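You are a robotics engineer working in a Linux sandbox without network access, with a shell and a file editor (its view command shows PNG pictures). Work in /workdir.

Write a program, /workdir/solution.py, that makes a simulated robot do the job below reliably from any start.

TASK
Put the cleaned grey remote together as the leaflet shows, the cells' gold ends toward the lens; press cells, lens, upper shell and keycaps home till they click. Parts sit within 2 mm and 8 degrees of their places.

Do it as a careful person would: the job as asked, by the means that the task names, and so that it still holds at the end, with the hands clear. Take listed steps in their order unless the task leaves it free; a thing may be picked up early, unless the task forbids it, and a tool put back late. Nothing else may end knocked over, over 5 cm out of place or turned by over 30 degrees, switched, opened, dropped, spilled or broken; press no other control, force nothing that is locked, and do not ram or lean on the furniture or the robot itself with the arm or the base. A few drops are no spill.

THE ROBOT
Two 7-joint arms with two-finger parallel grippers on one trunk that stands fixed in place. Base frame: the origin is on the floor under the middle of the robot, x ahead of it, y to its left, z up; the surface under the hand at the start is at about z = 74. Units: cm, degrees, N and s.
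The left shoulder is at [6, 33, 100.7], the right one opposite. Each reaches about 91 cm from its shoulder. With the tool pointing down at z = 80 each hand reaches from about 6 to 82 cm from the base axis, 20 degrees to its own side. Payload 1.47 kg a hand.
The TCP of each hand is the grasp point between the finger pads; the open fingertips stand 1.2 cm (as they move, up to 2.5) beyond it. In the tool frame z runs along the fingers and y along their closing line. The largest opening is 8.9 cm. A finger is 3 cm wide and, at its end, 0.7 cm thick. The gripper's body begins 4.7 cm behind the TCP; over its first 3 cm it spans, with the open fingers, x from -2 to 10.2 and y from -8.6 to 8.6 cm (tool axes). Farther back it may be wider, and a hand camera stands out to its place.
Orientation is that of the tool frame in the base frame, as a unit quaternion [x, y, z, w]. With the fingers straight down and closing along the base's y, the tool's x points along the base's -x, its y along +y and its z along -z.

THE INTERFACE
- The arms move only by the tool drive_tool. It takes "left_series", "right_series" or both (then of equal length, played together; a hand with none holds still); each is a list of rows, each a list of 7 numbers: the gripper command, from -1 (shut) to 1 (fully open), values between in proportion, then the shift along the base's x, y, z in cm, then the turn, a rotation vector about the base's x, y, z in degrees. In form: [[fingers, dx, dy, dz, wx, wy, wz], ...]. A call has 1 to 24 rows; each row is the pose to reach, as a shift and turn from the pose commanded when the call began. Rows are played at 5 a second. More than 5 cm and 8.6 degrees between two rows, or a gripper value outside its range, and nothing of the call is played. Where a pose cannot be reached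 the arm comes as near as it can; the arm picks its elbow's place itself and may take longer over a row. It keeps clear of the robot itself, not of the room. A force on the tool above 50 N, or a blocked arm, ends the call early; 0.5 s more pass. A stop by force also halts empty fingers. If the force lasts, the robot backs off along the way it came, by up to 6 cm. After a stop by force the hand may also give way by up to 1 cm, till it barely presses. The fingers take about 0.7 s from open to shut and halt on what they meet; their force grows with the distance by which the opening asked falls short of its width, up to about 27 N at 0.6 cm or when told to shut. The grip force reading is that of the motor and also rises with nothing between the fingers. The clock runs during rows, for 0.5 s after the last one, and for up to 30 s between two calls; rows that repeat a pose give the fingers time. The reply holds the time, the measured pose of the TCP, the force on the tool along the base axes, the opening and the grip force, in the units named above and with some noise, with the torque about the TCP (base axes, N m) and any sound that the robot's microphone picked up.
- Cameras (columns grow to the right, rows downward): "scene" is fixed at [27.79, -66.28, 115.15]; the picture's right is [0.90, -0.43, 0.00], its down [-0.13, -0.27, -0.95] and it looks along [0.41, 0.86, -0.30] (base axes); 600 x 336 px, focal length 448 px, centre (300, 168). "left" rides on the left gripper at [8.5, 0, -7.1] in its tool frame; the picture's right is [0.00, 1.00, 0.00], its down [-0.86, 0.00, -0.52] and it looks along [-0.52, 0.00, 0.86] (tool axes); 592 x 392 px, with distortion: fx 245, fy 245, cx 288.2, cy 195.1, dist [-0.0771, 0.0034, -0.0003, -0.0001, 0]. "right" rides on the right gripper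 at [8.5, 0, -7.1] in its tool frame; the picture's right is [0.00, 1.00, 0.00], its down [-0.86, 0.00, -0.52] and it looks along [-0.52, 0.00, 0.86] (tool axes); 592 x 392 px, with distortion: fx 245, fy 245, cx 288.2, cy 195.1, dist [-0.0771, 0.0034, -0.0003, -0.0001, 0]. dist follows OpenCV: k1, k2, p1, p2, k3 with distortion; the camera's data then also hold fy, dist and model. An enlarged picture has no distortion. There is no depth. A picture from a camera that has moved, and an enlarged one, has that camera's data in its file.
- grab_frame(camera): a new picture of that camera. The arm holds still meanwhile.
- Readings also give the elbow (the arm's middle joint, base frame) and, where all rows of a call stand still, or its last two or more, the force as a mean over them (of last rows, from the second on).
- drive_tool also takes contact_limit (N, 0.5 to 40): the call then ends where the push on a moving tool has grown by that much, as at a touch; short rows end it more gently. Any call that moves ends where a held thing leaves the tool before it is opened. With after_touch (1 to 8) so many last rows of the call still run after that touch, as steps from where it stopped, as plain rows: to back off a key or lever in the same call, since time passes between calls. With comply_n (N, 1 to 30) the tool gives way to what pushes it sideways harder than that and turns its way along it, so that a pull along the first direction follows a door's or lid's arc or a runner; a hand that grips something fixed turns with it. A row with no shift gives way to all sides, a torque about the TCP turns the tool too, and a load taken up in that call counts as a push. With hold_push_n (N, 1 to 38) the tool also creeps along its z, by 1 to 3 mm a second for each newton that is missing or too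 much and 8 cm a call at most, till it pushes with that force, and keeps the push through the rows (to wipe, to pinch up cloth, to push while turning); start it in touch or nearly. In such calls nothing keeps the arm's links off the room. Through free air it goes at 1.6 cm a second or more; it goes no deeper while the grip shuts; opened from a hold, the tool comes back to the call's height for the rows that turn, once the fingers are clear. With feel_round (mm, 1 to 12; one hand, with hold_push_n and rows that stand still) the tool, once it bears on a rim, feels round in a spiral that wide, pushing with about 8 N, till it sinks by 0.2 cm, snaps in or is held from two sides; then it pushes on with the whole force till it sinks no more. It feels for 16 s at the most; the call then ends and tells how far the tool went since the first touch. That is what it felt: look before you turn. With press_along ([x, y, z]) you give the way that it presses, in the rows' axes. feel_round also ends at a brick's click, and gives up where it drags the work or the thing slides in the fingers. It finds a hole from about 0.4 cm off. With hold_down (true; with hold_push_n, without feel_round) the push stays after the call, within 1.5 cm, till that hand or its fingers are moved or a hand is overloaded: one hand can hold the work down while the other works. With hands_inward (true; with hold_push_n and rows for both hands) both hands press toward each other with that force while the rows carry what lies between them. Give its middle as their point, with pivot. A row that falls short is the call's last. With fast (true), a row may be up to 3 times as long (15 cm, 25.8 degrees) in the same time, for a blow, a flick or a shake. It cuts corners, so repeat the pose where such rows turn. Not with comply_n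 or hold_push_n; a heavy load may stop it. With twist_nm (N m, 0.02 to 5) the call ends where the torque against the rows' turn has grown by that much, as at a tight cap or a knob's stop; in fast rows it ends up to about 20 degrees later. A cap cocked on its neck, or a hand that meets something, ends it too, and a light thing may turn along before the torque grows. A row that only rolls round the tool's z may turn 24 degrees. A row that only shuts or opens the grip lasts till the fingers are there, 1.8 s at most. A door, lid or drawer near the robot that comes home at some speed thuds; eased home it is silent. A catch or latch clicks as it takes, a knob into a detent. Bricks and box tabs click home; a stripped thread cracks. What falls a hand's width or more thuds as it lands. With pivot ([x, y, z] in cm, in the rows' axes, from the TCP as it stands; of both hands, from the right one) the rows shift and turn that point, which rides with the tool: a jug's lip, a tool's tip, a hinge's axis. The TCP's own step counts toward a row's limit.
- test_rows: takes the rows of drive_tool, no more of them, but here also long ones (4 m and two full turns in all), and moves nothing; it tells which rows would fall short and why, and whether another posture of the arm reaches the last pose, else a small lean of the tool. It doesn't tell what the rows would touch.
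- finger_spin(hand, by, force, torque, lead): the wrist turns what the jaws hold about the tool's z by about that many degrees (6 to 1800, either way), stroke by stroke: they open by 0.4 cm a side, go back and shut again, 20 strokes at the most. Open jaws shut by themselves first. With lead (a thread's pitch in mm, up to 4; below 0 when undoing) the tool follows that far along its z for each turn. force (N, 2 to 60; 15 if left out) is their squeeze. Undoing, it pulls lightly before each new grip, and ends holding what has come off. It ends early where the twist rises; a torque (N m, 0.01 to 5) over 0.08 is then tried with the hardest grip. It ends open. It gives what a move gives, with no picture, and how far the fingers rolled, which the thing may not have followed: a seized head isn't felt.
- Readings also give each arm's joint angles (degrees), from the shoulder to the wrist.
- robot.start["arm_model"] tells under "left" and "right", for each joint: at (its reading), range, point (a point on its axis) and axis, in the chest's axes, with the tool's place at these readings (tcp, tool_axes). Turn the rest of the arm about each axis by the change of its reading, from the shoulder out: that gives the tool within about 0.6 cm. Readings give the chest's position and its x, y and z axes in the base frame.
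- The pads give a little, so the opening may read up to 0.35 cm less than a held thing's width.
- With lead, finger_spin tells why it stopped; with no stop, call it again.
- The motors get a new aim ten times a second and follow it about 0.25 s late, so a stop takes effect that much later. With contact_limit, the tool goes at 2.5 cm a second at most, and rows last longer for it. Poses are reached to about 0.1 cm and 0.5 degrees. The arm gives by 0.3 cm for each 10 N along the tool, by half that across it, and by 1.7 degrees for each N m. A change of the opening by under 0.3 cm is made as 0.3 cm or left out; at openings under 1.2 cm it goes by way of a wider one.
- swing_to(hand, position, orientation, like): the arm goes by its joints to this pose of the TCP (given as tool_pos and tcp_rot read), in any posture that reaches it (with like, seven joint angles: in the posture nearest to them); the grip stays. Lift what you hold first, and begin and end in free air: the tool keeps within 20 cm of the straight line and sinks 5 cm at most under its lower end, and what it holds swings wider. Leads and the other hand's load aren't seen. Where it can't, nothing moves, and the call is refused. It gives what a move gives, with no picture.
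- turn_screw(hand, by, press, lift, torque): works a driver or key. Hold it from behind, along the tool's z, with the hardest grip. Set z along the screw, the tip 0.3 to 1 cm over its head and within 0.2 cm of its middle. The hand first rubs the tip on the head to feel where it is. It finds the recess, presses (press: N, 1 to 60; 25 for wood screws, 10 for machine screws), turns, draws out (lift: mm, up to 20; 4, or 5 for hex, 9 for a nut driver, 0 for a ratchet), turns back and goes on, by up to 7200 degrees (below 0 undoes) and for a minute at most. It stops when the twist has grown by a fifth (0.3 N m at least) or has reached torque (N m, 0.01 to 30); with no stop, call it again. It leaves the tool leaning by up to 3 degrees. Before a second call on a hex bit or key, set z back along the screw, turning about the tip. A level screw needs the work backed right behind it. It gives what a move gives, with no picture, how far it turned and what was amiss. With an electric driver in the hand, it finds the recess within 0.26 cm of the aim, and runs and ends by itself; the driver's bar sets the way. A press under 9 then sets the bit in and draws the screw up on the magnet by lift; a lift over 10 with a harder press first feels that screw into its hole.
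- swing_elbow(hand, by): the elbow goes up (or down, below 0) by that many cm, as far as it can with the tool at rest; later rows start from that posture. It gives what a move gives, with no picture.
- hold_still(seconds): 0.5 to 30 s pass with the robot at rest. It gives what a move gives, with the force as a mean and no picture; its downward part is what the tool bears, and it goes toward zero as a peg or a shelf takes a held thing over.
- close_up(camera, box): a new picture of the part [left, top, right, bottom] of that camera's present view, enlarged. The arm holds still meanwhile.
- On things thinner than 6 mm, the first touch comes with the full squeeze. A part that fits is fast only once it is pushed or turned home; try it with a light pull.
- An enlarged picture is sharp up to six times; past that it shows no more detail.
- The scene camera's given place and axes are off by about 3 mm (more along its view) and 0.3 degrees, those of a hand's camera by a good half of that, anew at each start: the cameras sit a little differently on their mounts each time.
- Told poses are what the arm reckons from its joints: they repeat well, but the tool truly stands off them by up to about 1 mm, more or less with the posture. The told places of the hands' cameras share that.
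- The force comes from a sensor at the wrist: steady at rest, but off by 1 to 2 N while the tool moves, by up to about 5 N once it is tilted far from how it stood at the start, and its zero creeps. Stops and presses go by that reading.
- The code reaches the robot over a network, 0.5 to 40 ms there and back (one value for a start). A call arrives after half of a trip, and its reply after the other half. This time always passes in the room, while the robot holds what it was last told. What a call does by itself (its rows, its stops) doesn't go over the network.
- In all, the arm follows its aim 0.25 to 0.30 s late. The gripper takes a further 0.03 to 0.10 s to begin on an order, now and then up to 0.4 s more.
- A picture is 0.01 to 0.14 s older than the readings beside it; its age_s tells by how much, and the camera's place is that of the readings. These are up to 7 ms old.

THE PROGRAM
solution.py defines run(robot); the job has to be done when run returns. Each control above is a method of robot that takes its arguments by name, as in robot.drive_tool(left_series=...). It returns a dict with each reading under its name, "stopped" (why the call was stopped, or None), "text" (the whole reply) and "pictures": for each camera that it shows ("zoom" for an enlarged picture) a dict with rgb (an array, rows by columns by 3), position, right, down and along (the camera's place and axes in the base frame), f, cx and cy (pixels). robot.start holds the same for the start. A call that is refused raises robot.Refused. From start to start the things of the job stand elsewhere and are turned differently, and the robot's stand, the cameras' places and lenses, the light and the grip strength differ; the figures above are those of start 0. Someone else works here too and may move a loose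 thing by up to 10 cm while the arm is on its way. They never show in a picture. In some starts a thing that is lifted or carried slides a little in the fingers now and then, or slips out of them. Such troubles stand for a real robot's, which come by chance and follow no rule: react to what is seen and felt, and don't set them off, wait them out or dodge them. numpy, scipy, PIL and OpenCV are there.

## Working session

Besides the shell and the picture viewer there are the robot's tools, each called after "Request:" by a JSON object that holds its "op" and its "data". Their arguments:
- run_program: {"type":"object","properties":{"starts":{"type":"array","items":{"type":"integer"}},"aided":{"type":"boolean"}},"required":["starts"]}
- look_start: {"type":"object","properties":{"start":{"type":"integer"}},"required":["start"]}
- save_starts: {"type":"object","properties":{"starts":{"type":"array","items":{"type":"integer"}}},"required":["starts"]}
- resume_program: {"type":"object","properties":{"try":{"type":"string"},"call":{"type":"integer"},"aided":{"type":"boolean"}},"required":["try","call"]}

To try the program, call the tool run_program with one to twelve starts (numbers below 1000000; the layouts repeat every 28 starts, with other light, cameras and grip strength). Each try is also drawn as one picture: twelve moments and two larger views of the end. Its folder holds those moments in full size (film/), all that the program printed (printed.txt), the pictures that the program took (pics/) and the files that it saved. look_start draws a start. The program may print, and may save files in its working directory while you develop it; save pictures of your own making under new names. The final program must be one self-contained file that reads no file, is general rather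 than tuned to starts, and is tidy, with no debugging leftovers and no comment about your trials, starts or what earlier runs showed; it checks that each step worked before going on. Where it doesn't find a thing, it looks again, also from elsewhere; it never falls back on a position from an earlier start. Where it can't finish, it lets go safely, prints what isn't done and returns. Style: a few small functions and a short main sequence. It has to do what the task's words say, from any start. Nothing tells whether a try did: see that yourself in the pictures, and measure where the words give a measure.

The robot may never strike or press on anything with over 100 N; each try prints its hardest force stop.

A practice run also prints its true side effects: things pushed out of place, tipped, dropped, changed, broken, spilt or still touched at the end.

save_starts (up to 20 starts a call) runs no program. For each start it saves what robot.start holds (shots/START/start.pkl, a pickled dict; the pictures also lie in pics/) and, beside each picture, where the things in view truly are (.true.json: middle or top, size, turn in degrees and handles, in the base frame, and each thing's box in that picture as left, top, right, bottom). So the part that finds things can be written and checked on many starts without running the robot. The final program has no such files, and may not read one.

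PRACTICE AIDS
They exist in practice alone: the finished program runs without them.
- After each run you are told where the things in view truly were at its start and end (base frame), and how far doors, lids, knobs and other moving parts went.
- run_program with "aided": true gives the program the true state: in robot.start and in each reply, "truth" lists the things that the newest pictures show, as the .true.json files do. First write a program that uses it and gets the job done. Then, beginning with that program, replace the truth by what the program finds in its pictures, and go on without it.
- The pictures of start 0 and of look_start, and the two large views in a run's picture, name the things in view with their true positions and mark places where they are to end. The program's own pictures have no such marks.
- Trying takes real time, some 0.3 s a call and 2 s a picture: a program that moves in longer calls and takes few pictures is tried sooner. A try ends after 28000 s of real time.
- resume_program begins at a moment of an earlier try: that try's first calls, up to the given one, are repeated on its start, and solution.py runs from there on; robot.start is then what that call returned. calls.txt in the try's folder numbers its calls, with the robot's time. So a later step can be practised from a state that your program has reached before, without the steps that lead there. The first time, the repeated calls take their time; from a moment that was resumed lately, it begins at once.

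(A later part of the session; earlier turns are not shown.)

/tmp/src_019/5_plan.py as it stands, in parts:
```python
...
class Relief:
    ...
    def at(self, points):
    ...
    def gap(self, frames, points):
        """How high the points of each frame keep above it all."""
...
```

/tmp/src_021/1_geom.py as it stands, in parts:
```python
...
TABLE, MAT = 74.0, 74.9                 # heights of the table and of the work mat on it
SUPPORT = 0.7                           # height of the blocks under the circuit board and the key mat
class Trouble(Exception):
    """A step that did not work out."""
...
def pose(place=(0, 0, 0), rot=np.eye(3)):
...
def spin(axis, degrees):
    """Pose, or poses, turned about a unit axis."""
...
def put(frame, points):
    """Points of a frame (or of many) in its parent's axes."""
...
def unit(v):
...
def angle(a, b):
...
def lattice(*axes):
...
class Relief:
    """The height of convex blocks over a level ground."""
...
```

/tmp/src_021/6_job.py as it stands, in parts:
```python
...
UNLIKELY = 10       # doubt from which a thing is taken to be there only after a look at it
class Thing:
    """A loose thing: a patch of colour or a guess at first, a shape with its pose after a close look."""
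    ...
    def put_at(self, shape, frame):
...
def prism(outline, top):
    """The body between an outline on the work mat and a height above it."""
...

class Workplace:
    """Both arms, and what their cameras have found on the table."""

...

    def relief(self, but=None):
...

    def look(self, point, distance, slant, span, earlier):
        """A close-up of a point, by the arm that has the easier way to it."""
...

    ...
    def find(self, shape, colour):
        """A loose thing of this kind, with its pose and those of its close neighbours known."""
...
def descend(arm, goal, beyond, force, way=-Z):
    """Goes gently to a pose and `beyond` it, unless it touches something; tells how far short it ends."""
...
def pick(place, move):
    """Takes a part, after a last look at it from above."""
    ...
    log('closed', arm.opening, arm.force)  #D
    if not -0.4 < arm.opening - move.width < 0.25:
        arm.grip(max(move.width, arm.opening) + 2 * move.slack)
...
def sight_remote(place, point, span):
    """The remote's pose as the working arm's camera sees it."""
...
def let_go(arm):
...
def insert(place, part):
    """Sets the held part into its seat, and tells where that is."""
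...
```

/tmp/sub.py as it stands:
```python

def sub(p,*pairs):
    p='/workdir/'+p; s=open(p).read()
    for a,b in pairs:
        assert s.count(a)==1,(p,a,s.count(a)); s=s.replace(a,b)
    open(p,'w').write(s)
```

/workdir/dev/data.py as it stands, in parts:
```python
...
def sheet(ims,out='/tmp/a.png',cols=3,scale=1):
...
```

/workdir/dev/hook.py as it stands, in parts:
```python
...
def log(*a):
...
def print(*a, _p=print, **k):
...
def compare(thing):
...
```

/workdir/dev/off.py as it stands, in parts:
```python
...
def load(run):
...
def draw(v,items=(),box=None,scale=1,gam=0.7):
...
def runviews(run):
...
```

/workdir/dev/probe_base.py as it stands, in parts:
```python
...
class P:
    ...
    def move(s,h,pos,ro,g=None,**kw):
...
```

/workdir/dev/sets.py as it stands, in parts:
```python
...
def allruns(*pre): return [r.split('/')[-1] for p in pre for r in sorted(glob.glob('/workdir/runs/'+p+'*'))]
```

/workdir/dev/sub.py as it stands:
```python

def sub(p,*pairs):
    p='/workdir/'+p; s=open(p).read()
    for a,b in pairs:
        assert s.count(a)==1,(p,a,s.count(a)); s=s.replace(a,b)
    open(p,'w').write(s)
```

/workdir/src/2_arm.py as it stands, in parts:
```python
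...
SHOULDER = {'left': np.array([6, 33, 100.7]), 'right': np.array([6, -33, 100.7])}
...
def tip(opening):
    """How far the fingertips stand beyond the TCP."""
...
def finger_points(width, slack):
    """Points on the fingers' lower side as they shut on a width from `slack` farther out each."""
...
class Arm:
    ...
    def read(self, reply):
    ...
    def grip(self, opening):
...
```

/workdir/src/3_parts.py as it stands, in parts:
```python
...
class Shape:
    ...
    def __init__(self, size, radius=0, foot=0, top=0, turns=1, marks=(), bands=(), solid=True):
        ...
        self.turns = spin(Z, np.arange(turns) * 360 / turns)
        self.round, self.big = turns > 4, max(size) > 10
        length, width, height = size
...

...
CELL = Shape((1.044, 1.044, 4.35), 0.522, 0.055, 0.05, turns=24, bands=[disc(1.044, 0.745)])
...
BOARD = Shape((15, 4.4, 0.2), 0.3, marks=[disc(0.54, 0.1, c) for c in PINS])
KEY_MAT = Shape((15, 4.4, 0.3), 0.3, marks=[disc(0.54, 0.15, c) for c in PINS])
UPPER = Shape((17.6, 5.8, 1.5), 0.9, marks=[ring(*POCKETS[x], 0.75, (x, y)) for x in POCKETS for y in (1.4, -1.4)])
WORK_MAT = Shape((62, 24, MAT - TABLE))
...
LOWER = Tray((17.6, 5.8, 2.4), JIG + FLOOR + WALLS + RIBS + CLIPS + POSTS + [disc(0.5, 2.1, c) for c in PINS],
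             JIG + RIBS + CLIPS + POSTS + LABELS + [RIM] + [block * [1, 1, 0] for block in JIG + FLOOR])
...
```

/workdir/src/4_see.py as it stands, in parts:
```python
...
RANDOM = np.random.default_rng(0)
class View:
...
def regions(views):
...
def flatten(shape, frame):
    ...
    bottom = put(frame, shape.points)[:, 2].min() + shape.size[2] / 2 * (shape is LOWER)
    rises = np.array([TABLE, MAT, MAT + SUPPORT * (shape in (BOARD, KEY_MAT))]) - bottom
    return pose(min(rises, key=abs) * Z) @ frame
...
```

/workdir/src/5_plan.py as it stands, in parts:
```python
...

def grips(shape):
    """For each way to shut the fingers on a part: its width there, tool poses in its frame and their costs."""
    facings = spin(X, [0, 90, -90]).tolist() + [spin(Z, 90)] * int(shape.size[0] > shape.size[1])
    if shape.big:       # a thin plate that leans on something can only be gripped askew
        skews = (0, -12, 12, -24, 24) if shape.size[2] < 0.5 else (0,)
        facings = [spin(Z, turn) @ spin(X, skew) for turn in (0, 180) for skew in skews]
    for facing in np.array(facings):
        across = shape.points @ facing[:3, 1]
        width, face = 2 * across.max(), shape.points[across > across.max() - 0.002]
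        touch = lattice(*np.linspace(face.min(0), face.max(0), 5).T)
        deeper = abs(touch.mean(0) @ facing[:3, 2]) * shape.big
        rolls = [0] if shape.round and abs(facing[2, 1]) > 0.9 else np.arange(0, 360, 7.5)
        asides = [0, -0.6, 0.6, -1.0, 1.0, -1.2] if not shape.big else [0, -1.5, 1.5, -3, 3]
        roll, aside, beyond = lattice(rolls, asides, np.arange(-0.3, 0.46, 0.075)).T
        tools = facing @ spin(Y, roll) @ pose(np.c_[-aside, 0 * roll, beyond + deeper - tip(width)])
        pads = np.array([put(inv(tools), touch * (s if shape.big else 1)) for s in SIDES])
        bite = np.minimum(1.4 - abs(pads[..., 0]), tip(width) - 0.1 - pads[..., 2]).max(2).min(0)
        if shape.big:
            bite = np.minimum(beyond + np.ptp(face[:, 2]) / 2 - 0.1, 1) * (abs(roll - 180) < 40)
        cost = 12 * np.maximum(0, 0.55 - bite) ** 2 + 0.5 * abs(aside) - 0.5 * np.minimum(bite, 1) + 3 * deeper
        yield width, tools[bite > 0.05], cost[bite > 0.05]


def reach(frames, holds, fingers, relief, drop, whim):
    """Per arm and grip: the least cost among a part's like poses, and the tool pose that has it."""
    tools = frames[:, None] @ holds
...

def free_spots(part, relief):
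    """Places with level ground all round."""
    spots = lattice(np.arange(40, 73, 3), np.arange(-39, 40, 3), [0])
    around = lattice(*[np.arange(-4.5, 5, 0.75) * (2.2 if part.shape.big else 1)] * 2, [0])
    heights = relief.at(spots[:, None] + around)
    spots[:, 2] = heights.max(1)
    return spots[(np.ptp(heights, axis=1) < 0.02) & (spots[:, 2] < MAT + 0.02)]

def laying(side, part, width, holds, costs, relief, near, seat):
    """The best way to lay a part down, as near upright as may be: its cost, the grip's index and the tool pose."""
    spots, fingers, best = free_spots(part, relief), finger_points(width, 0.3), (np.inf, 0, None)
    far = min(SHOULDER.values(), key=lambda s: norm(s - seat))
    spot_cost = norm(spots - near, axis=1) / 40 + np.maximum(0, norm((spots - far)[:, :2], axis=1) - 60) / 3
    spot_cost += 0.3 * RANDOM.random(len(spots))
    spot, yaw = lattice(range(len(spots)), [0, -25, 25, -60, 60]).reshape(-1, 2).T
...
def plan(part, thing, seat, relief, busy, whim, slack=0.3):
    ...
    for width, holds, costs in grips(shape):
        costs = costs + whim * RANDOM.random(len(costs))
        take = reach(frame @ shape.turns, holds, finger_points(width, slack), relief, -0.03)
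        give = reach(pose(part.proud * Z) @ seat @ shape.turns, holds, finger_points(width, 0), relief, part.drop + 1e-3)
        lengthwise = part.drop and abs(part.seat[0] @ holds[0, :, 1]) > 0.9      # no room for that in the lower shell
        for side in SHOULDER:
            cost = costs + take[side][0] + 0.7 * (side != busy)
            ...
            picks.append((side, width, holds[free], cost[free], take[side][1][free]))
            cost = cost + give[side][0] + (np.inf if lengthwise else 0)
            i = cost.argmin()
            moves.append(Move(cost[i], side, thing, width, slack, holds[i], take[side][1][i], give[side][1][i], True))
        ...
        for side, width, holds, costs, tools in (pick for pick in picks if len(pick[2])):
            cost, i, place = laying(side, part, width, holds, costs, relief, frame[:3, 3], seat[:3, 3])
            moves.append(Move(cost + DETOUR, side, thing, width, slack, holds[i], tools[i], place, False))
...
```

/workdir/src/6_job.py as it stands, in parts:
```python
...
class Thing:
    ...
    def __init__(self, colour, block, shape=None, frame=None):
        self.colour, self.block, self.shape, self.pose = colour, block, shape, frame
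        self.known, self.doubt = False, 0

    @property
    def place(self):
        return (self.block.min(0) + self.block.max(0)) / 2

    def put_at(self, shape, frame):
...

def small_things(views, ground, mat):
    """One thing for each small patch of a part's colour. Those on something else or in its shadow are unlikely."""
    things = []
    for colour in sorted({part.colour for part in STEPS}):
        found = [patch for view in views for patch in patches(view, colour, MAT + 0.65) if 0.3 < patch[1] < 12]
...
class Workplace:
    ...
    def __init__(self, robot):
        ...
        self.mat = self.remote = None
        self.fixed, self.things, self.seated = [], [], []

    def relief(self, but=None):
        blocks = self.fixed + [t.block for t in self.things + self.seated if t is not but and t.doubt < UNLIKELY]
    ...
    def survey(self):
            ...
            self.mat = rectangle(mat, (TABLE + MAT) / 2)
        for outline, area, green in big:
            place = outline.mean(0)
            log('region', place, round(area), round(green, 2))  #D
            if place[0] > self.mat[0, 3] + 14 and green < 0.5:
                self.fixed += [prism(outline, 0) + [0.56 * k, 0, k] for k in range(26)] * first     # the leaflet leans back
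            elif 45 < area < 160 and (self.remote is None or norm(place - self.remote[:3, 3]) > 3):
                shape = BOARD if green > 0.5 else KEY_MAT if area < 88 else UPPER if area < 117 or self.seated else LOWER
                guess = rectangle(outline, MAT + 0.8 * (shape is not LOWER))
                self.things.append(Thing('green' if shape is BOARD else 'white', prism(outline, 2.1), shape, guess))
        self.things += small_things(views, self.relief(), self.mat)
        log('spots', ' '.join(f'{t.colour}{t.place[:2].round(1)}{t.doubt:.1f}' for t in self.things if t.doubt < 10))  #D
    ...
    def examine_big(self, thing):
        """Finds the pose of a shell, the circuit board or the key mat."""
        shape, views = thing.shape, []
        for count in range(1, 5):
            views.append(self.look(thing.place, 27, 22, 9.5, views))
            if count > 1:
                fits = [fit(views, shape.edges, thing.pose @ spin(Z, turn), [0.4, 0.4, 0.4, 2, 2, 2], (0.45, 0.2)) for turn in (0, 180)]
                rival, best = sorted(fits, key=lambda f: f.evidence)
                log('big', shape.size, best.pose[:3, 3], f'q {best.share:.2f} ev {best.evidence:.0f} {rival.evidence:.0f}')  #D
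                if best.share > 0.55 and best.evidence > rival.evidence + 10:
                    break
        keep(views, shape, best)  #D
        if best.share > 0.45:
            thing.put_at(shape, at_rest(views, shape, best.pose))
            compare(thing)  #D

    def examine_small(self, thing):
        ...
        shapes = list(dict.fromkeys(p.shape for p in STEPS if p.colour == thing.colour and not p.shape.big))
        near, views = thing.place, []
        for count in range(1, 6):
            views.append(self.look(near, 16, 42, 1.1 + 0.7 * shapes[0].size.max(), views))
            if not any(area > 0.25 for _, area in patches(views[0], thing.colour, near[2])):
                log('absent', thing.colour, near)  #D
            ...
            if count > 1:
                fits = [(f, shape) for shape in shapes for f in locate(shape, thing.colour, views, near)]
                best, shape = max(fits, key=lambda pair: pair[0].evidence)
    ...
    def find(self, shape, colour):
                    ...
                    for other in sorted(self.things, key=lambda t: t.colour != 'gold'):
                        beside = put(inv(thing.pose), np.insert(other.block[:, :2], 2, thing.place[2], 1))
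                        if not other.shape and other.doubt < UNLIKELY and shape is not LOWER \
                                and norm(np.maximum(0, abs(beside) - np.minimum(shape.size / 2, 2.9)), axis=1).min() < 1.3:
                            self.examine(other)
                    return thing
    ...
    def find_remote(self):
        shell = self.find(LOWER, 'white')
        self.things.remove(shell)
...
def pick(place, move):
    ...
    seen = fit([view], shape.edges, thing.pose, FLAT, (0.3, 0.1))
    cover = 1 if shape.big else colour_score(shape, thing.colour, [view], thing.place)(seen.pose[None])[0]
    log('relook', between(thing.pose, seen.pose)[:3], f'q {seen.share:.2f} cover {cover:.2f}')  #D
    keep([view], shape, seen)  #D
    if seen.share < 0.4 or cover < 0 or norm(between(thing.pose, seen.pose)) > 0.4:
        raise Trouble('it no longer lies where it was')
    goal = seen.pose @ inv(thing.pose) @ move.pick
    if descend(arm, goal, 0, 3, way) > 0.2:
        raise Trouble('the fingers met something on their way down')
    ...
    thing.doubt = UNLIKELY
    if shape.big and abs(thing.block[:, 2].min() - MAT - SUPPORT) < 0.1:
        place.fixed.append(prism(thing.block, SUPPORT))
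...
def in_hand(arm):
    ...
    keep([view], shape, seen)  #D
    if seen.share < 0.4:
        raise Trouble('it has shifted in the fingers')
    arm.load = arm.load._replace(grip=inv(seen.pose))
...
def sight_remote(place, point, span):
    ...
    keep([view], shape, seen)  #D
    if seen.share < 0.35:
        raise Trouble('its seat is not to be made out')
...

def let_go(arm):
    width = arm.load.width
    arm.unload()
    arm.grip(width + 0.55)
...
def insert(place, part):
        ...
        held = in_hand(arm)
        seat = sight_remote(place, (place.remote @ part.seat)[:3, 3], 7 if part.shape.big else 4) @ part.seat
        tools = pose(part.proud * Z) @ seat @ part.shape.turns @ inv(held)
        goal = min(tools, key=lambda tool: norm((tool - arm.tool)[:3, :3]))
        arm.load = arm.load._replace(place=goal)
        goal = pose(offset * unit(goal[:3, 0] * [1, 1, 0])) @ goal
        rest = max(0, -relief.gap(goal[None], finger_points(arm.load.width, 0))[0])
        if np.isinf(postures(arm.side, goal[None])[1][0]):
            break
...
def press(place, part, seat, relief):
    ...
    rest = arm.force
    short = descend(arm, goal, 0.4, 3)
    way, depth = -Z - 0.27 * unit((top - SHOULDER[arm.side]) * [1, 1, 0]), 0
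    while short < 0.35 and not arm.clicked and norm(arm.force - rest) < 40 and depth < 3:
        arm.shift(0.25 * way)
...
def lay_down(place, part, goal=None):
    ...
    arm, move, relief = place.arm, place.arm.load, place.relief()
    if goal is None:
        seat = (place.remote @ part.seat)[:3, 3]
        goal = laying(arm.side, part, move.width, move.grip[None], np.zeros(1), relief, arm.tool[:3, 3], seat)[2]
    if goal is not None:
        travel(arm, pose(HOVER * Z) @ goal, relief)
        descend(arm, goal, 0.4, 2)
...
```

View /workdir/start0/pics/000_scene.png

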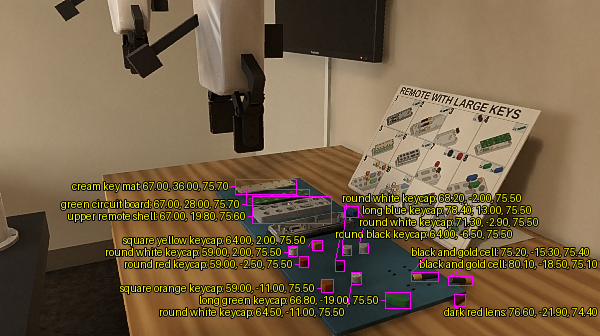

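```bash
cd /workdir && cat > /tmp/e1.py <<'EOF'
exec(open('/workdir/dev/sub.py').read())
s=open('/workdir/src/5_plan.py').read()
a=s.index('def grips(shape):'); b=s.index('def reach(')
s=s[:a]+'''def grips(shape):
    """For each way to shut the fingers on a part: its width there, tool poses in its frame and their costs."""
    facings = [*spin(X, [0, 90, -90])] + [spin(Z, 90)] * int(shape.size[0] > shape.size[1])
    rolls, asides = np.arange(0, 360, 7.5), (0, -0.6, 0.6, -1.0, 1.0, -1.2)
    if shape.big:       # a thin plate that leans on something can only be gripped askew
        skews = (0, -12, 12, -24, 24) if shape.thin else (0,)
        facings = [spin(Z, turn) @ spin(X, skew) for turn in (0, 180) for skew in skews]
        rolls, asides = rolls[abs(rolls - 180) < 40], (0, -1.5, 1.5, -3, 3)
    for facing in facings:
        across = shape.points @ facing[:3, 1]
        width, face = 2 * across.max(), shape.points[across > across.max() - 0.002]
        touch = lattice(*np.linspace(face.min(0), face.max(0), 5).T)
        low = abs(touch.mean(0) @ facing[:3, 2]) * shape.thin
        endwise = shape.round and abs(facing[2, 1]) > 0.9
        roll, aside, beyond = lattice([0] if endwise else rolls, asides, np.arange(-0.3, 0.46, 0.075)).T
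        tools = facing @ spin(Y, roll) @ pose(np.c_[-aside, 0 * roll, beyond + low - tip(width)])
        on_pad = put(inv(tools), touch)
        bite = np.minimum(1.4 - abs(on_pad[..., 0]), tip(width) - 0.1 - on_pad[..., 2]).max(1)
        if shape.big:
            bite = beyond + np.ptp(face[:, 2]) / 2 - 0.1
        cost = 12 * np.maximum(0, 0.55 - bite) ** 2 + 0.5 * abs(aside) - 0.5 * np.minimum(bite, 1) + 3 * low
        yield width, tools[bite > 0.04], cost[bite > 0.04]


'''+s[b:]
open('/workdir/src/5_plan.py','w').write(s)
sub('src/3_parts.py',("self.round, self.big = turns > 4, max(size) > 10","self.round, self.big, self.thin = turns > 4, max(size) > 10, min(size) < 0.5"))
sub('src/4_see.py',("MAT + SUPPORT * (shape in (BOARD, KEY_MAT))","MAT + SUPPORT * shape.thin"))
sub('src/5_plan.py',
('''def free_spots(part, relief):''','''def free_spots(relief):'''),
('''    around = lattice(*[np.arange(-4.5, 5, 0.75) * (2.2 if part.shape.big else 1)] * 2, [0])
    heights = relief.at(spots[:, None] + around)
''','''    heights = relief.at(spots[:, None] + lattice(*[np.arange(-4.5, 5, 0.75)] * 2, [0]))
'''),
('''def laying(side, part, width, holds, costs, relief, near, seat):
    """The best way to lay a part down, as near upright as may be: its cost, the grip's index and the tool pose."""
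    spots, fingers, best = free_spots(part, relief), finger_points(width, 0.3), (np.inf, 0, None)
    far = min(SHOULDER.values(), key=lambda s: norm(s - seat))
    spot_cost = norm(spots - near, axis=1) / 40 + np.maximum(0, norm((spots - far)[:, :2], axis=1) - 60) / 3
''','''def laying(side, part, width, holds, costs, relief, origin, seat):
    """The best way to lay a part down: its cost, the grip's index and the tool pose.

    A big part goes back to its origin, a small one onto a free spot near that, as near upright as may be.
    """
    spots, fingers, best = free_spots(relief), finger_points(width, 0.3), (np.inf, 0, None)
    if part.shape.big:
        cost, tools = reach(origin @ spin(Z, [0, 180]), holds, fingers, relief, 0.8, 0)[side]
        i = (costs + cost).argmin()
        return (costs + cost)[i], i, tools[i]
    shoulder = min(SHOULDER.values(), key=lambda s: norm(s - seat[:3, 3]))
    spot_cost = norm(spots - origin[:3, 3], axis=1) / 40 + np.maximum(0, norm((spots - shoulder)[:, :2], axis=1) - 60) / 3
'''),
('''        costs = costs + whim * RANDOM.random(len(costs))
        take = reach(frame @ shape.turns, holds, finger_points(width, slack), relief, -0.03)
        give = reach(pose(part.proud * Z) @ seat @ shape.turns, holds, finger_points(width, 0), relief, part.drop + 1e-3)
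        lengthwise = part.drop and abs(part.seat[0] @ holds[0, :, 1]) > 0.9      # no room for that in the lower shell
''','''        take = reach(frame @ shape.turns, holds, finger_points(width, slack), relief, 0.1 if shape.thin else -0.03, whim)
        give = reach(pose(part.proud * Z) @ seat @ shape.turns, holds, finger_points(width, 0), relief, part.drop + 1e-3, whim)
        crosswise = abs(part.seat[1] @ holds[0, :, 1]) > 0.99 or part.shape is CELL and abs(holds[0, 2, 1]) < 0.1
'''),
('''            cost = cost + give[side][0] + (np.inf if lengthwise else 0)
''','''            cost = cost + give[side][0] + (np.inf if part.drop and not crosswise else 0)      # as the lower shell demands
'''),
('''laying(side, part, width, holds, costs, relief, frame[:3, 3], seat[:3, 3])''','''laying(side, part, width, holds, costs, relief, thing.origin, seat)'''),
)
sub('src/6_job.py',
('''        self.known, self.doubt = False, 0

    @property
    def place(self):
        return (self.block.min(0) + self.block.max(0)) / 2
''','''        self.known, self.doubt, self.origin = False, 0, None

    @property
    def place(self):
        return (self.block.min(0) + self.block.max(0)) / 2

    def distance(self, point):
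        """How far a point lies beside it, seen from above."""
        return -cv2.pointPolygonTest(cv2.convexHull(self.block[:, :2].astype(np.float32)), point[:2].tolist(), True)
'''),
('''sorted({part.colour for part in STEPS}):''','''sorted({part.colour for part in STEPS if not part.shape.big}):'''),
('''        self.fixed, self.things, self.seated = [], [], []
''','''        self.fixed, self.things, self.seated = [], [], []
        self.origins = {}               # where each big part was first found
'''),
('''        for outline, area, green in big:
            place = outline.mean(0)
            log('region', place, round(area), round(green, 2))  #D
            if place[0] > self.mat[0, 3] + 14 and green < 0.5:
                self.fixed += [prism(outline, 0) + [0.56 * k, 0, k] for k in range(26)] * first     # the leaflet leans back
            elif 45 < area < 160 and (self.remote is None or norm(place - self.remote[:3, 3]) > 3):
                shape = BOARD if green > 0.5 else KEY_MAT if area < 88 else UPPER if area < 117 or self.seated else LOWER
                guess = rectangle(outline, MAT + 0.8 * (shape is not LOWER))
                self.things.append(Thing('green' if shape is BOARD else 'white', prism(outline, 2.1), shape, guess))
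''','''        for outline, area in big:
            log('region', outline.mean(0), {c: round(a) for c, a in area.items()})  #D
            if outline[:, 0].mean() > self.mat[0, 3] + 14 and area['green'] < area['any'] / 2:
                self.fixed += [prism(outline, 0) + [0.56 * k, 0, k] for k in range(26)] * first     # the leaflet leans back
            else:
                self.things += big_things(outline, area, STEPS[len(self.seated):], self.remote)
'''),
('''def small_things(views, ground, mat):''','''def big_things(outline, area, parts, remote):
    """One thing for each big part whose colour shows in a region. Those at the remote are unlikely."""
    for part in parts:
        if part.shape.big and area[part.colour] > 25:
            shape = LOWER if part.shape is UPPER and remote is None and area['any'] > 117 else part.shape
            thing = Thing(part.colour, prism(outline, 2.1), shape, rectangle(outline, MAT + 0.8 * (shape is not LOWER)))
            thing.doubt = UNLIKELY * (remote is not None and thing.distance(remote[:3, 3]) < 0)
            yield thing


def small_things(views, ground, mat):'''),
('''        shape, views = thing.shape, []
        for count in range(1, 5):
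            views.append(self.look(thing.place, 27, 22, 9.5, views))
            if count > 1:
                fits = [fit(views, shape.edges, thing.pose @ spin(Z, turn), [0.4, 0.4, 0.4, 2, 2, 2], (0.45, 0.2)) for turn in (0, 180)]
                rival, best = sorted(fits, key=lambda f: f.evidence)
''','''        shape, near, views = thing.shape, thing.place, []
        for count in range(1, 5):
            views.append(self.look(near, 27, 22, 9.5, views))
            if count > 1:
                best, rival = locate_big(shape, thing.colour, views, thing.pose)
                near = best.pose[:3, 3]
'''),
('''                if best.share > 0.55 and best.evidence > rival.evidence + 10:''','''                if best.share > 0.62 and best.evidence > rival.evidence + 10:'''),
('''        if best.share > 0.45:
            thing.put_at(shape, at_rest(views, shape, best.pose))
''','''        if best.share > 0.55:
            thing.put_at(shape, at_rest(views, shape, best.pose))
            thing.origin = self.origins.setdefault(shape, thing.pose)
'''),
('''        near, views = thing.place, []
        for count in range(1, 6):
            views.append(self.look(near, 16, 42, 1.1 + 0.7 * shapes[0].size.max(), views))
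''','''        twins = [t.block for t in self.things + self.seated if t.known and t.colour == thing.colour and not t.shape.big]
        near, views = thing.place, []
        for count in range(1, 6):
            views.append(self.look(near, 16, 42, 1.1 + 0.7 * shapes[0].size.max(), views).without(twins))
'''),
('''locate(shape, thing.colour, views, near)]''','''locate(shape, thing.colour, views, near, thing.pose)]'''),
('''            compare(thing)  #D
            self.note_surroundings''','''            thing.origin = frame
            compare(thing)  #D
            self.note_surroundings'''),
('''                        beside = put(inv(thing.pose), np.insert(other.block[:, :2], 2, thing.place[2], 1))
                        if not other.shape and other.doubt < UNLIKELY and shape is not LOWER \\
                                and norm(np.maximum(0, abs(beside) - np.minimum(shape.size / 2, 2.9)), axis=1).min() < 1.3:
''','''                        room = min(shape.size.max() / 2, 3) + 1.6 + CELL.size[2] * 0.7 * (other.colour == 'gold')
                        if other.doubt < UNLIKELY and shape is not LOWER and other.distance(thing.place) < room:
'''),
("self.find(LOWER, 'white')","self.find(LOWER, 'grey')"),
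('''    cover = 1 if shape.big else colour_score(shape, thing.colour, [view], thing.place)(seen.pose[None])[0]
''',''),
(" cover {cover:.2f}",""),
("if seen.share < 0.4 or cover < 0 or norm","if seen.share < 0.5 or norm"),
("    if descend(arm, goal, 0, 3, way) > 0.2:","    grounded = shape.thin and thing.block[:, 2].min() < MAT + 0.3       # then the fingertips go right down\n    if descend(arm, goal, 0.2 * grounded, 3, way) > 0.2:"),
("if shape.big and abs(thing.block[:, 2].min() - MAT - SUPPORT) < 0.1:","if shape.thin and abs(thing.block[:, 2].min() - MAT - SUPPORT) < 0.1:"),
('''    if seen.share < 0.4:
        raise Trouble('it has shifted''','''    if seen.share < 0.5:
        raise Trouble('it has shifted'''),
("    if seen.share < 0.35:","    if seen.share < 0.42:"),
('''        seat = sight_remote(place, (place.remote @ part.seat)[:3, 3], 7 if part.shape.big else 4) @ part.seat
        tools = pose(part.proud * Z) @ seat @ part.shape.turns @ inv(held)
        goal = min(tools, key=lambda tool: norm((tool - arm.tool)[:3, :3]))
        arm.load = arm.load._replace(place=goal)
        goal = pose(offset * unit(goal[:3, 0] * [1, 1, 0])) @ goal
        rest = max(0, -relief.gap(goal[None], finger_points(arm.load.width, 0))[0])
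''','''        tools = pose(part.proud * Z) @ place.remote @ part.seat @ part.shape.turns @ inv(held)
        goal = min(tools, key=lambda tool: norm((tool - arm.tool)[:3, :3]))
        arm.load = arm.load._replace(place=goal)
        rest = max(0, -relief.gap(goal[None], finger_points(arm.load.width, 0))[0])
        remote = sight_remote(place, (place.remote @ part.seat)[:3, 3], 7 if part.shape.big else 4)
        goal = pose(offset * unit(goal[:3, 0] * [1, 1, 0])) @ remote @ inv(place.remote) @ goal
'''),
('''            let_go(arm)
            return seat
''','''            let_go(arm)
            return remote @ part.seat
'''),
('''    short = descend(arm, goal, 0.4, 3)
    way, depth''','''    descend(arm, goal, 0.4, 3)
    way, depth'''),
('''    while short < 0.35 and not arm.clicked and norm(arm.force - rest) < 40 and depth < 3:''',
'''    while not arm.clicked and depth < 3 and norm(arm.force - rest) < (40 if arm.tool[2, 3] < goal[2, 3] + 0.3 else 12):'''),
('''    if goal is None:
        seat = (place.remote @ part.seat)[:3, 3]
        goal = laying(arm.side, part, move.width, move.grip[None], np.zeros(1), relief, arm.tool[:3, 3], seat)[2]
    if goal is not None:
        travel''','''    cost, seat = 0, place.remote @ part.seat
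    if goal is None:
        cost, _, goal = laying(arm.side, part, move.width, move.grip[None], np.zeros(1), relief, move.thing.origin, seat)
    if np.isfinite(cost):
        travel'''),
)
EOF
python3 /tmp/e1.py && ./build.sh && grep -h "closed" runs/021*/dev.log | awk '{print $4}' | sort -n | uniq -c | tr '\n' ';'
```

```text
1388 solution.py
      2 0.0;      4 0.8;      1 0.88;      3 0.99;      2 1.0;      7 1.01;      1 1.02;      7 1.04;      1 1.33;      2 1.47;      8 1.48;      1 1.52;      1 1.54;      3 1.55;     10 1.56;      5 1.57;     44 1.6;      6 1.61;      1 1.98;      5 1.99;      8 2.0;      3 2.01;      2 3.58;      2 3.59;      2 3.6;      2 3.61;      2 4.39;     10 4.4;      5 4.41;      2 4.42;      1 4.45;      3 5.79;      5 5.8;      1 5.81;
```

```bash
cd /workdir && python3 - <<'EOF'
exec(open('/workdir/dev/sub.py').read())
sub('src/5_plan.py',(" > 0.99 or part.shape is CELL and abs(holds[0, 2, 1]) < 0.1"," > 0.99"))
sub('src/6_job.py',("if not -0.4 < arm.opening - move.width < 0.25:","if not -0.4 < arm.opening - move.width < 0.35:"))
EOF
ls runs/021_start129* | tr '\n' ' ' | cut -c1-1500; cat dev/sv.py; python3 ks.py 021_start129 2 1 $(ls runs/021_start129*/k0*.jpg | sed 's/.*k0*//;s/.jpg//' | awk '$1>190 && $1<206')
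```

```text
calls.txt dev.log film film.png k0040.jpg k0044.jpg k0047.jpg k0054.jpg k0055.jpg k0078.jpg k0083.jpg k0090.jpg k0091.jpg k0114.jpg k0118.jpg k0121.jpg k0139.jpg k0143.jpg k0153.jpg k0154.jpg k0173.jpg k0176.jpg k0185.jpg k0186.jpg k0193.jpg k0194.jpg k0204.jpg k0207.jpg k0223.jpg k9999.jpg pics pics.pkl printed.txt solution.py 
exec(open('/workdir/dev/off.py').read())
def calibrate(arm,survey,fingers):
    arm.camera=gauge(fingers)
    teal=np.vstack([v.rgb[v.mask('teal')] for v in survey])
    arm.gain=(TEAL/np.median(teal,0)).astype(np.float32)
def ready(r):
    arms,V,T=load(r)
    for s,a in arms.items(): calibrate(a,[v for v in V if v.tag=='survey' and v.arm is a],[v for v in V if v.tag=='fingers' and v.arm is a][1:])
    return arms,V,T
PAL=dict(teal=(0,90,100),wood=(110,70,30),blue=(0,0,255),green=(0,255,0),red=(255,0,0),orange=(255,140,0),yellow=(255,255,0),gold=(255,200,150),white=(255,255,255),black=(0,0,0))
def labels(v):
    im=np.full(v.rgb.shape,(255,0,255),np.uint8)
    for k,c in PAL.items(): im[v.mask(k)]=c
    return im
if __name__=='__main__':
  ims=[]
  for r in [RUNS[i] for i in (1,4,6,7,10)]:
    arms,V,T=ready(r); S=[v for v in V if v.tag=='survey']
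    ims+=[labels(S[i]) for i in (0,2,3,4,5)]
  sheet(ims,cols=5,scale=0.66)
```

View /tmp/a.png

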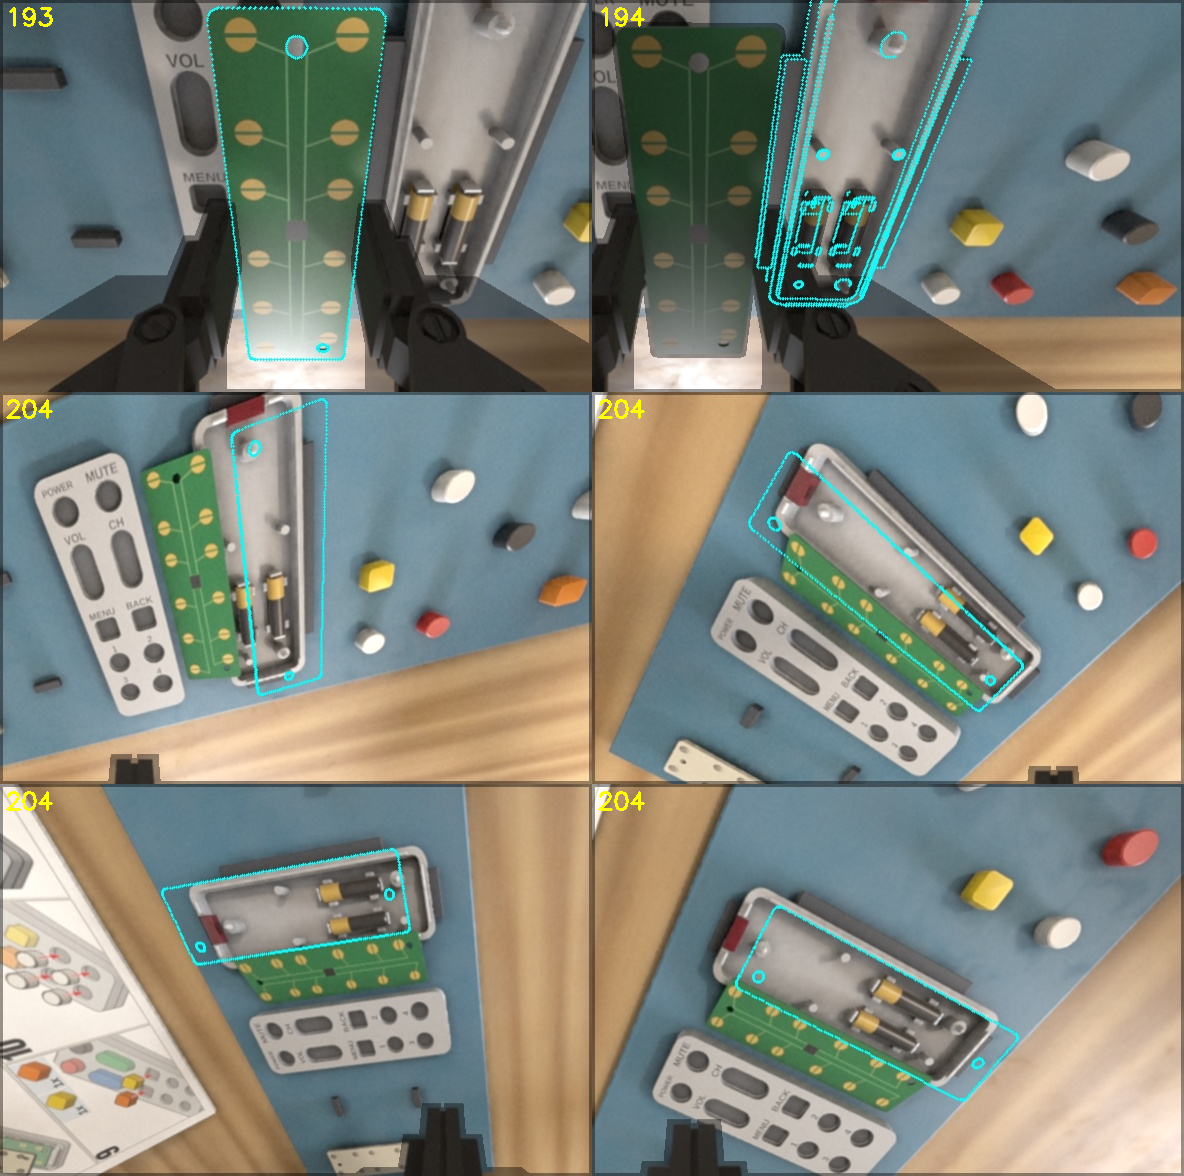

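```bash
cd /workdir && cat > /tmp/t2.py <<'EOF'
exec(open('/workdir/dev/replay.py').read())
V=runviews('021_start129')
print([n for n in V.ns if 190<n<230])
ims=[]
for ns in ([n for n in V.ns if 195<n<205],[n for n in V.ns if 215<n<224]):
  for k in (2,3,4):
    vs=[V[n].without() for n in ns[:k]]
    t0=time.time()
    best,rival=locate_big(BOARD,'green',vs,pose([62,12,79]))
    print(k,best.pose[:3,3],best.pose[:3,0],best.pose[:3,2],round(best.share,2),round(best.evidence),round(rival.evidence),round(time.time()-t0,1))
  ims+=[draw(v.shifted(s),[(BOARD.edges,best.pose)]) for v,s in zip(vs,best.shifts)][:2]
  pickle.dump(best.pose,open('/tmp/lean.pkl','wb'))
sheet(ims,cols=2,scale=1)
for run in allruns('021','020','019'):
    V=runviews(run); vs=[V[n] for n in V.ns[:20]]; vs=[v.without() for v in vs if v.f<700]
    mat,big=regions(vs)
    print(run[9:],len(vs),' | '.join(f"{o.mean(0)[:2].round()} "+' '.join(f'{a[c]:.0f}' for c in ('any','green','cream','grey')) for o,a in big))
EOF
OMP_NUM_THREADS=1 python3 /tmp/t2.py
```

```text
[193, 194, 198, 200, 202, 204, 207, 217, 219, 221, 223, 225, 227, 229]
2 [61.972 14.237 75.724] [ 1.     0.    -0.001] [0.001 0.375 0.927] 0.84 268 255 0.7
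3 [61.981 14.21  75.731] [ 1.     0.    -0.002] [0.002 0.372 0.928] 0.82 376 340 1.1
4 [61.988 14.201 75.722] [ 1.     0.    -0.003] [0.002 0.371 0.929] 0.81 487 457 1.5
2 [61.928 14.191 75.747] [ 1.     0.001 -0.001] [0.    0.377 0.926] 0.86 286 271 0.8
3 [61.954 14.192 75.734] [1.    0.001 0.   ] [-0.     0.376  0.926] 0.87 440 416 1.1
4 [61.959 14.197 75.74 ] [ 1.  0. -0.] [0.    0.375 0.927] 0.84 544 513 1.5
115 12 [ 85. -47.] 92 0 92 0 | [ 42. -47.] 20 0 16 0 | [86. 25.] 1063 9 195 959 | [57. 15.] 128 0 5 95 | [57. 25.] 107 0 3 106 | [57. 33.] 69 63 0 0 | [57. 41.] 74 0 71 1
122 12 [92.  8.] 503 5 29 485 | [67. 10.] 128 0 3 98 | [67. 20.] 106 0 0 103 | [67. 28.] 65 61 0 0 | [67. 36.] 71 0 69 2
123 12 [86. -4.] 963 17 165 881 | [57.  5.] 128 0 9 97 | [57. 15.] 107 0 0 104 | [57. 23.] 65 63 0 0 | [57. 31.] 65 0 65 2
125 12 [ 92. -11.] 513 6 29 490 | [67. -5.] 128 0 5 101 | [67.  5.] 106 0 1 101 | [67. 13.] 62 57 0 0 | [67. 21.] 63 0 63 1
127 12 [ 40. -44.] 38 0 38 0 | [87. 12.] 918 15 266 852 | [57. 10.] 129 0 5 94 | [57. 20.] 105 0 1 105 | [57. 28.] 65 63 0 0 | [57. 36.] 71 0 69 2
129 12 [89.  6.] 773 11 80 739 | [62. 10.] 128 0 2 99 | [62. 20.] 105 0 0 102 | [62. 28.] 64 60 0 0 | [62. 36.] 70 0 68 2
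130 12 [85. 18.] 1119 12 123 1074 | [57.  5.] 124 0 7 101 | [57. 15.] 107 0 2 103 | [57. 23.] 64 62 0 0 | [57. 31.] 65 0 64 1
133 12 [ 65. -47.] 315 0 263 55 | [ 44. -37.] 60 0 48 0 | [ 39. -33.] 34 0 34 0 | [89. 12.] 765 12 126 722 | [62. 15.] 127 0 6 91 | [62. 25.] 105 0 19 101 | [62. 33.] 70 63 0 0 | [62. 41.] 71 0 68 2
134 12 [ 89. -11.] 750 6 50 719 | [62. -5.] 127 0 6 96 | [62.  5.] 105 0 0 104 | [62. 13.] 65 59 0 0 | [62. 21.] 65 0 65 2
135 12 [92. -1.] 505 6 36 486 | [67. -0.] 128 0 9 99 | [67. 10.] 111 0 0 102 | [67. 18.] 64 62 0 0 | [67. 26.] 65 0 65 2Traceback (most recent call last):
  File "/tmp/t2.py", line 15, in <module>
    V=runviews(run); vs=[V[n] for n in V.ns[:20]]; vs=[v.without() for v in vs if v.f<700]
  File "<string>", line 28, in runviews
FileNotFoundError: [Errno 2] No such file or directory: '/workdir/runs/020_start95/pics.pkl'
```

```bash
cd /workdir && python3 - <<'EOF'
exec(open('/workdir/dev/sub.py').read())
s=open('src/6_job.py').read()
a=s.index('def big_things('); b=s.index('class Workplace:')
s=s[:a]+s[b:]
open('src/6_job.py','w').write(s)
sub('src/6_job.py',
('''            else:
                self.things += big_things(outline, area, STEPS[len(self.seated):], self.remote)
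        self.things += small_things(views, self.relief(), self.mat)
''','''            else:
                self.list_big(outline, area)
        self.list_small(views)
'''),
('''    def look(self, point''','''    def off_mat(self, point):
        return norm(np.maximum(0, abs(put(inv(self.mat), [point])[0, :2]) - WORK_MAT.size[:2] / 2))

    def list_big(self, outline, area):
        """Lists each big part whose colour shows in a region. Those at the remote or far off the mat are unlikely."""
        for part in STEPS[len(self.seated):]:
            if part.shape.big and area[part.colour] > 25:
                shape = LOWER if part.shape is UPPER and self.remote is None and area['any'] > 117 else part.shape
                thing = Thing(part.colour, prism(outline, 2.1), shape, rectangle(outline, MAT + 0.8 * (shape is not LOWER)))
                at_remote = self.remote is not None and thing.distance(self.remote[:3, 3]) < 0
                thing.doubt = abs(np.log(area[part.colour] / np.prod(shape.size[:2])))
                thing.doubt += UNLIKELY * (at_remote or self.off_mat(thing.place) > 4)
                self.things.append(thing)

    def list_small(self, views):
        """Lists the small patches of the parts' colours. Those on something else or in its shadow are unlikely."""
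        ground = self.relief()
        for colour in sorted({part.colour for part in STEPS if not part.shape.big}):
            found = [patch for view in views for patch in patches(view, colour, MAT + 0.65) if 0.3 < patch[1] < 12]
            for outline, area in sorted(found, key=lambda patch: -patch[1]):
                thing = Thing(colour, prism(outline, 1.45))
                below = np.percentile(ground.at(outline), 90 if colour == 'black' else 50) - MAT
                thing.doubt = abs(np.log(area / 3)) + self.off_mat(thing.place) / 5 + UNLIKELY * (below > 0.2)
                if below < 4 and thing.place[1] > -48 and all(
                        norm(other.place - thing.place) > 1.7 for other in self.things if other.colour == colour):
                    self.things.append(thing)

    def look(self, point'''),
)
EOF
cat > /tmp/t1.py <<'EOF'
exec(open('/workdir/dev/off.py').read())
import pickle
def thing(sh,fr,origin=None):
    t=Thing('x',None); t.put_at(sh,fr); t.origin=fr if origin is None else origin; return t
def show(tag,part,t,seat,rel):
    t0=time.time()
    try:
        m=plan(part,t,seat,rel,'right',0)
        print(tag,part.name,m.side,f'{m.cost:.1f} w {m.width:.2f}',m.direct,inv(m.grip)[:3,3],'tilts %.0f %.0f'%(angle(m.pick[:3,2],-Z),angle(m.place[:3,2],-Z)),'tips %.2f %.2f'%(put(m.pick,finger_points(m.width,0))[:,2].min()-MAT,put(m.place,finger_points(m.width,0))[:,2].min()-MAT),'%.1fs'%(time.time()-t0))
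    except Trouble as e: print(tag,part.name,e)
for x0,y0 in ((57,5),(67,15)):
    R=pose([x0,y0,MAT]); mat=put(pose([x0,y0,74.45])@spin(Z,90),WORK_MAT.points)
    base=[mat]+[put(R,b) for b in LOWER.blocks]+[lattice([x0+14.2+k*0.56,x0+30],[-70,70],[75+k]) for k in range(26)]
    seated=[]
    for part in STEPS[:12]:
        sh=part.shape
        if sh.big: fr=pose([x0,y0+18,MAT+(0.75 if sh is UPPER else .7+sh.size[2]/2)])
        else: fr=pose([x0+5,y0-20,MAT+(sh.size[2] if sh is not CELL else 1.05)/2])@spin(Z,RANDOM.uniform(0,360))@pose(rot=part.seat[:3,:3])
        rel=Relief(base+seated)
        show('',part,thing(sh,fr),R@part.seat,rel)
        if sh.thin:
            show('flat',part,thing(sh,pose([x0,y0+12,MAT+sh.size[2]/2]),fr),R@part.seat,rel)
            show('lean',part,thing(sh,pose([x0,y0+4.2,MAT+0.84])@spin(X,-22),fr),R@part.seat,rel)
            show('turned',part,thing(sh,pose([x0,y0+14,MAT+sh.size[2]/2])@spin(Z,70),fr),R@part.seat,rel)
            show('askew on shell',part,thing(sh,pose([x0+1,y0+1,MAT+2.2])@spin(Z,5),fr),R@part.seat,rel)
        seated.append(put(R@part.seat,sh.points))
EOF
OMP_NUM_THREADS=1 python3 /tmp/t1.py
```

```text
 cell right 4.0 w 1.04 True [-0.     0.     2.187] tilts 0 0 tips 0.23 0.98 0.3s
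 cell right 3.6 w 1.04 True [0.    0.    2.187] tilts 0 0 tips 0.23 0.98 0.2s
 lens right 5.1 w 2.00 True [ 0.    -0.     2.499] tilts 8 8 tips 0.27 0.67 0.2s
 circuit board left 3.2 w 4.40 True [-0.    -0.     2.044] tilts 0 0 tips 0.50 1.30 0.1s
flat circuit board right 4.0 w 4.40 True [-3.    -0.     2.044] tilts 15 15 tips 0.24 1.74 0.1s
lean circuit board left 6.3 w 4.40 True [ 3.    -0.     2.044] tilts 37 30 tips 0.26 2.14 0.1s
turned circuit board right 3.8 w 4.40 True [-3.     0.     1.894] tilts 23 23 tips 0.31 1.81 0.1s
askew on shell circuit board right 2.6 w 4.40 True [-0.    -0.     2.044] tilts 0 0 tips 1.90 1.30 0.1s
 key mat left 1.9 w 4.40 True [-0.    -0.     1.969] tilts 0 0 tips 0.47 1.47 0.1s
flat key mat right 3.4 w 4.40 True [-3.     0.     1.969] tilts 15 15 tips 0.21 1.91 0.1s
lean key mat left 6.0 w 4.40 True [ 3.    -0.     2.044] tilts 37 30 tips 0.26 2.39 0.1s
turned key mat right 3.2 w 4.40 True [-3.     0.     1.969] tilts 15 15 tips 0.21 1.91 0.1s
askew on shell key mat right 1.5 w 4.40 True [ 0.    -0.     2.119] tilts 0 0 tips 1.98 1.62 0.1s
 upper shell left 0.3 w 5.80 True [-0.    -0.     1.748] tilts 0 0 tips 0.38 1.67 0.1s
 black keycap right -0.3 w 1.60 True [-0.     0.     2.424] tilts 0 0 tips 0.58 2.97 0.9s
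 red keycap right 0.3 w 1.60 True [0.6   0.    2.424] tilts 0 0 tips 0.58 2.97 0.9s
 green keycap right -0.1 w 1.50 True [-0.     0.     2.423] tilts 0 0 tips 0.58 2.97 0.2s
 blue keycap right -0.1 w 3.60 True [ 0.    -0.     2.351] tilts 0 0 tips 0.58 2.97 0.2s
 yellow keycap right -0.0 w 1.60 True [-0.     0.     2.424] tilts 0 0 tips 0.58 2.97 0.2s
 orange keycap right -0.2 w 1.60 True [-0.     0.     2.424] tilts 0 0 tips 0.58 2.97 0.2s
 cell right 7.1 w 1.04 True [-1.     0.     2.262] tilts 8 31 tips 0.26 0.43 0.2s
 cell right 5.2 w 1.04 True [-1.     0.     2.112] tilts 15 21 tips 0.07 0.52 0.2s
 lens left 9.5 w 2.00 True [-0.6   -0.     2.724] tilts 30 30 tips 0.25 0.65 0.2s
 circuit board left 3.2 w 4.40 True [-0.    -0.     2.044] tilts 0 0 tips 0.50 1.30 0.1s
flat circuit board left 4.0 w 4.40 True [-3.     0.     1.894] tilts 23 23 tips 0.31 1.81 0.1s
lean circuit board left 6.8 w 4.40 True [-3.     0.     1.894] tilts 43 38 tips 0.32 2.21 0.1s
turned circuit board left 4.7 w 4.40 True [ 3.    -0.     2.044] tilts 15 15 tips 0.24 1.74 0.1s
askew on shell circuit board left 3.2 w 4.40 True [-0.    -0.     2.044] tilts 0 0 tips 1.90 1.30 0.1s
 key mat left 1.8 w 4.40 True [-0.    -0.     1.969] tilts 0 0 tips 0.47 1.47 0.1s
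flat key mat left 3.3 w 4.40 True [ 0.    -0.     2.194] tilts 0 0 tips 0.00 1.70 0.1s
lean key mat left 6.7 w 4.40 True [-3.     0.     1.894] tilts 43 38 tips 0.32 2.46 0.1s
turned key mat left 3.6 w 4.40 True [ 0.    -0.     2.194] tilts 0 0 tips 0.00 1.70 0.1s
askew on shell key mat left 2.1 w 4.40 True [ 0.    -0.     2.119] tilts 0 0 tips 1.98 1.62 0.1s
 upper shell left 0.3 w 5.80 True [-0.    -0.     1.748] tilts 0 0 tips 0.38 1.67 0.1s
 black keycap left 2.6 w 1.60 True [-0.6    0.     2.574] tilts 15 15 tips 0.53 2.93 1.0s
 red keycap left 2.6 w 1.60 True [-0.6    0.     2.574] tilts 15 15 tips 0.53 2.93 1.0s
 green keycap left 1.9 w 1.50 True [-0.     0.     2.798] tilts 15 15 tips 0.60 2.99 0.2s
 blue keycap left 2.6 w 1.50 True [-0.     0.     2.798] tilts 15 15 tips 0.60 2.99 0.2s
 yellow keycap right 2.3 w 1.60 True [-0.6    0.     2.724] tilts 23 23 tips 0.58 2.97 0.2s
 orange keycap left 2.5 w 1.60 True [0.    0.    2.724] tilts 15 15 tips 0.53 2.92 0.2s
```

```bash
cd /workdir && python3 - <<'EOF'
exec(open('/workdir/dev/sub.py').read())
sub('src/5_plan.py',
('''        touch = lattice(*np.linspace(face.min(0), face.max(0), 5).T)
        low = abs(touch.mean(0) @ facing[:3, 2]) * shape.thin
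''','''        rise = face.mean(0) @ facing[:3, 2] * shape.thin        # askew, it is the lower edge that counts
        touch = lattice(*np.linspace(face.min(0), face.max(0), 5).T) * (-1 if rise > 0 else 1)
'''),
('''pose(np.c_[-aside, 0 * roll, beyond + low - tip(width)])''','''pose(np.c_[-aside * (not shape.big), 0 * roll, beyond + abs(rise) - tip(width)])'''),
('''        if shape.big:
            bite = beyond + np.ptp(face[:, 2]) / 2 - 0.1
''','''        tools[:, 0, 3] += aside * shape.big
'''),
(" + 3 * low\n"," + 3 * abs(rise)\n"))
EOF
OMP_NUM_THREADS=1 python3 /tmp/t1.py | grep -E "board|mat|upper"
```

```text
 circuit board left 3.2 w 4.40 True [-0.    -0.     2.044] tilts 0 0 tips 0.50 1.30 0.1s
flat circuit board left 5.1 w 4.40 True [ 0.    -0.     2.194] tilts 0 0 tips -0.05 1.45 0.1s
lean circuit board there is no room to take hold
turned circuit board left 5.3 w 4.40 True [ 0.    -0.     2.194] tilts 0 0 tips -0.05 1.45 0.1s
askew on shell circuit board right 2.6 w 4.40 True [-0.    -0.     2.044] tilts 0 0 tips 1.90 1.30 0.1s
 key mat left 1.9 w 4.40 True [-0.    -0.     1.969] tilts 0 0 tips 0.47 1.47 0.1s
flat key mat left 3.4 w 4.40 True [ 0.    -0.     2.194] tilts 0 0 tips 0.00 1.70 0.1s
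lean key mat there is no room to take hold
turned key mat left 3.7 w 4.40 True [ 0.    -0.     2.194] tilts 0 0 tips 0.00 1.70 0.1s
askew on shell key mat right 1.5 w 4.40 True [ 0.    -0.     2.119] tilts 0 0 tips 1.98 1.62 0.1s
 upper shell left 0.3 w 5.80 True [-0.    -0.     1.748] tilts 0 0 tips 0.38 1.67 0.1s
 circuit board left 3.2 w 4.40 True [-0.    -0.     2.044] tilts 0 0 tips 0.50 1.30 0.1s
flat circuit board left 5.0 w 4.40 True [ 0.    -0.     2.194] tilts 0 0 tips -0.05 1.45 0.1s
lean circuit board there is no room to take hold
turned circuit board left 5.2 w 4.40 True [ 0.    -0.     2.194] tilts 0 0 tips -0.05 1.45 0.1s
askew on shell circuit board left 3.2 w 4.40 True [-0.    -0.     2.044] tilts 0 0 tips 1.90 1.30 0.1s
 key mat left 1.8 w 4.40 True [-0.    -0.     1.969] tilts 0 0 tips 0.47 1.47 0.1s
flat key mat left 3.3 w 4.40 True [ 0.    -0.     2.194] tilts 0 0 tips 0.00 1.70 0.1s
lean key mat there is no room to take hold
turned key mat left 3.6 w 4.40 True [ 0.    -0.     2.194] tilts 0 0 tips 0.00 1.70 0.1s
askew on shell key mat left 2.1 w 4.40 True [ 0.    -0.     2.119] tilts 0 0 tips 1.98 1.62 0.1s
 upper shell left 0.3 w 5.80 True [-0.    -0.     1.748] tilts 0 0 tips 0.38 1.67 0.1s
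```

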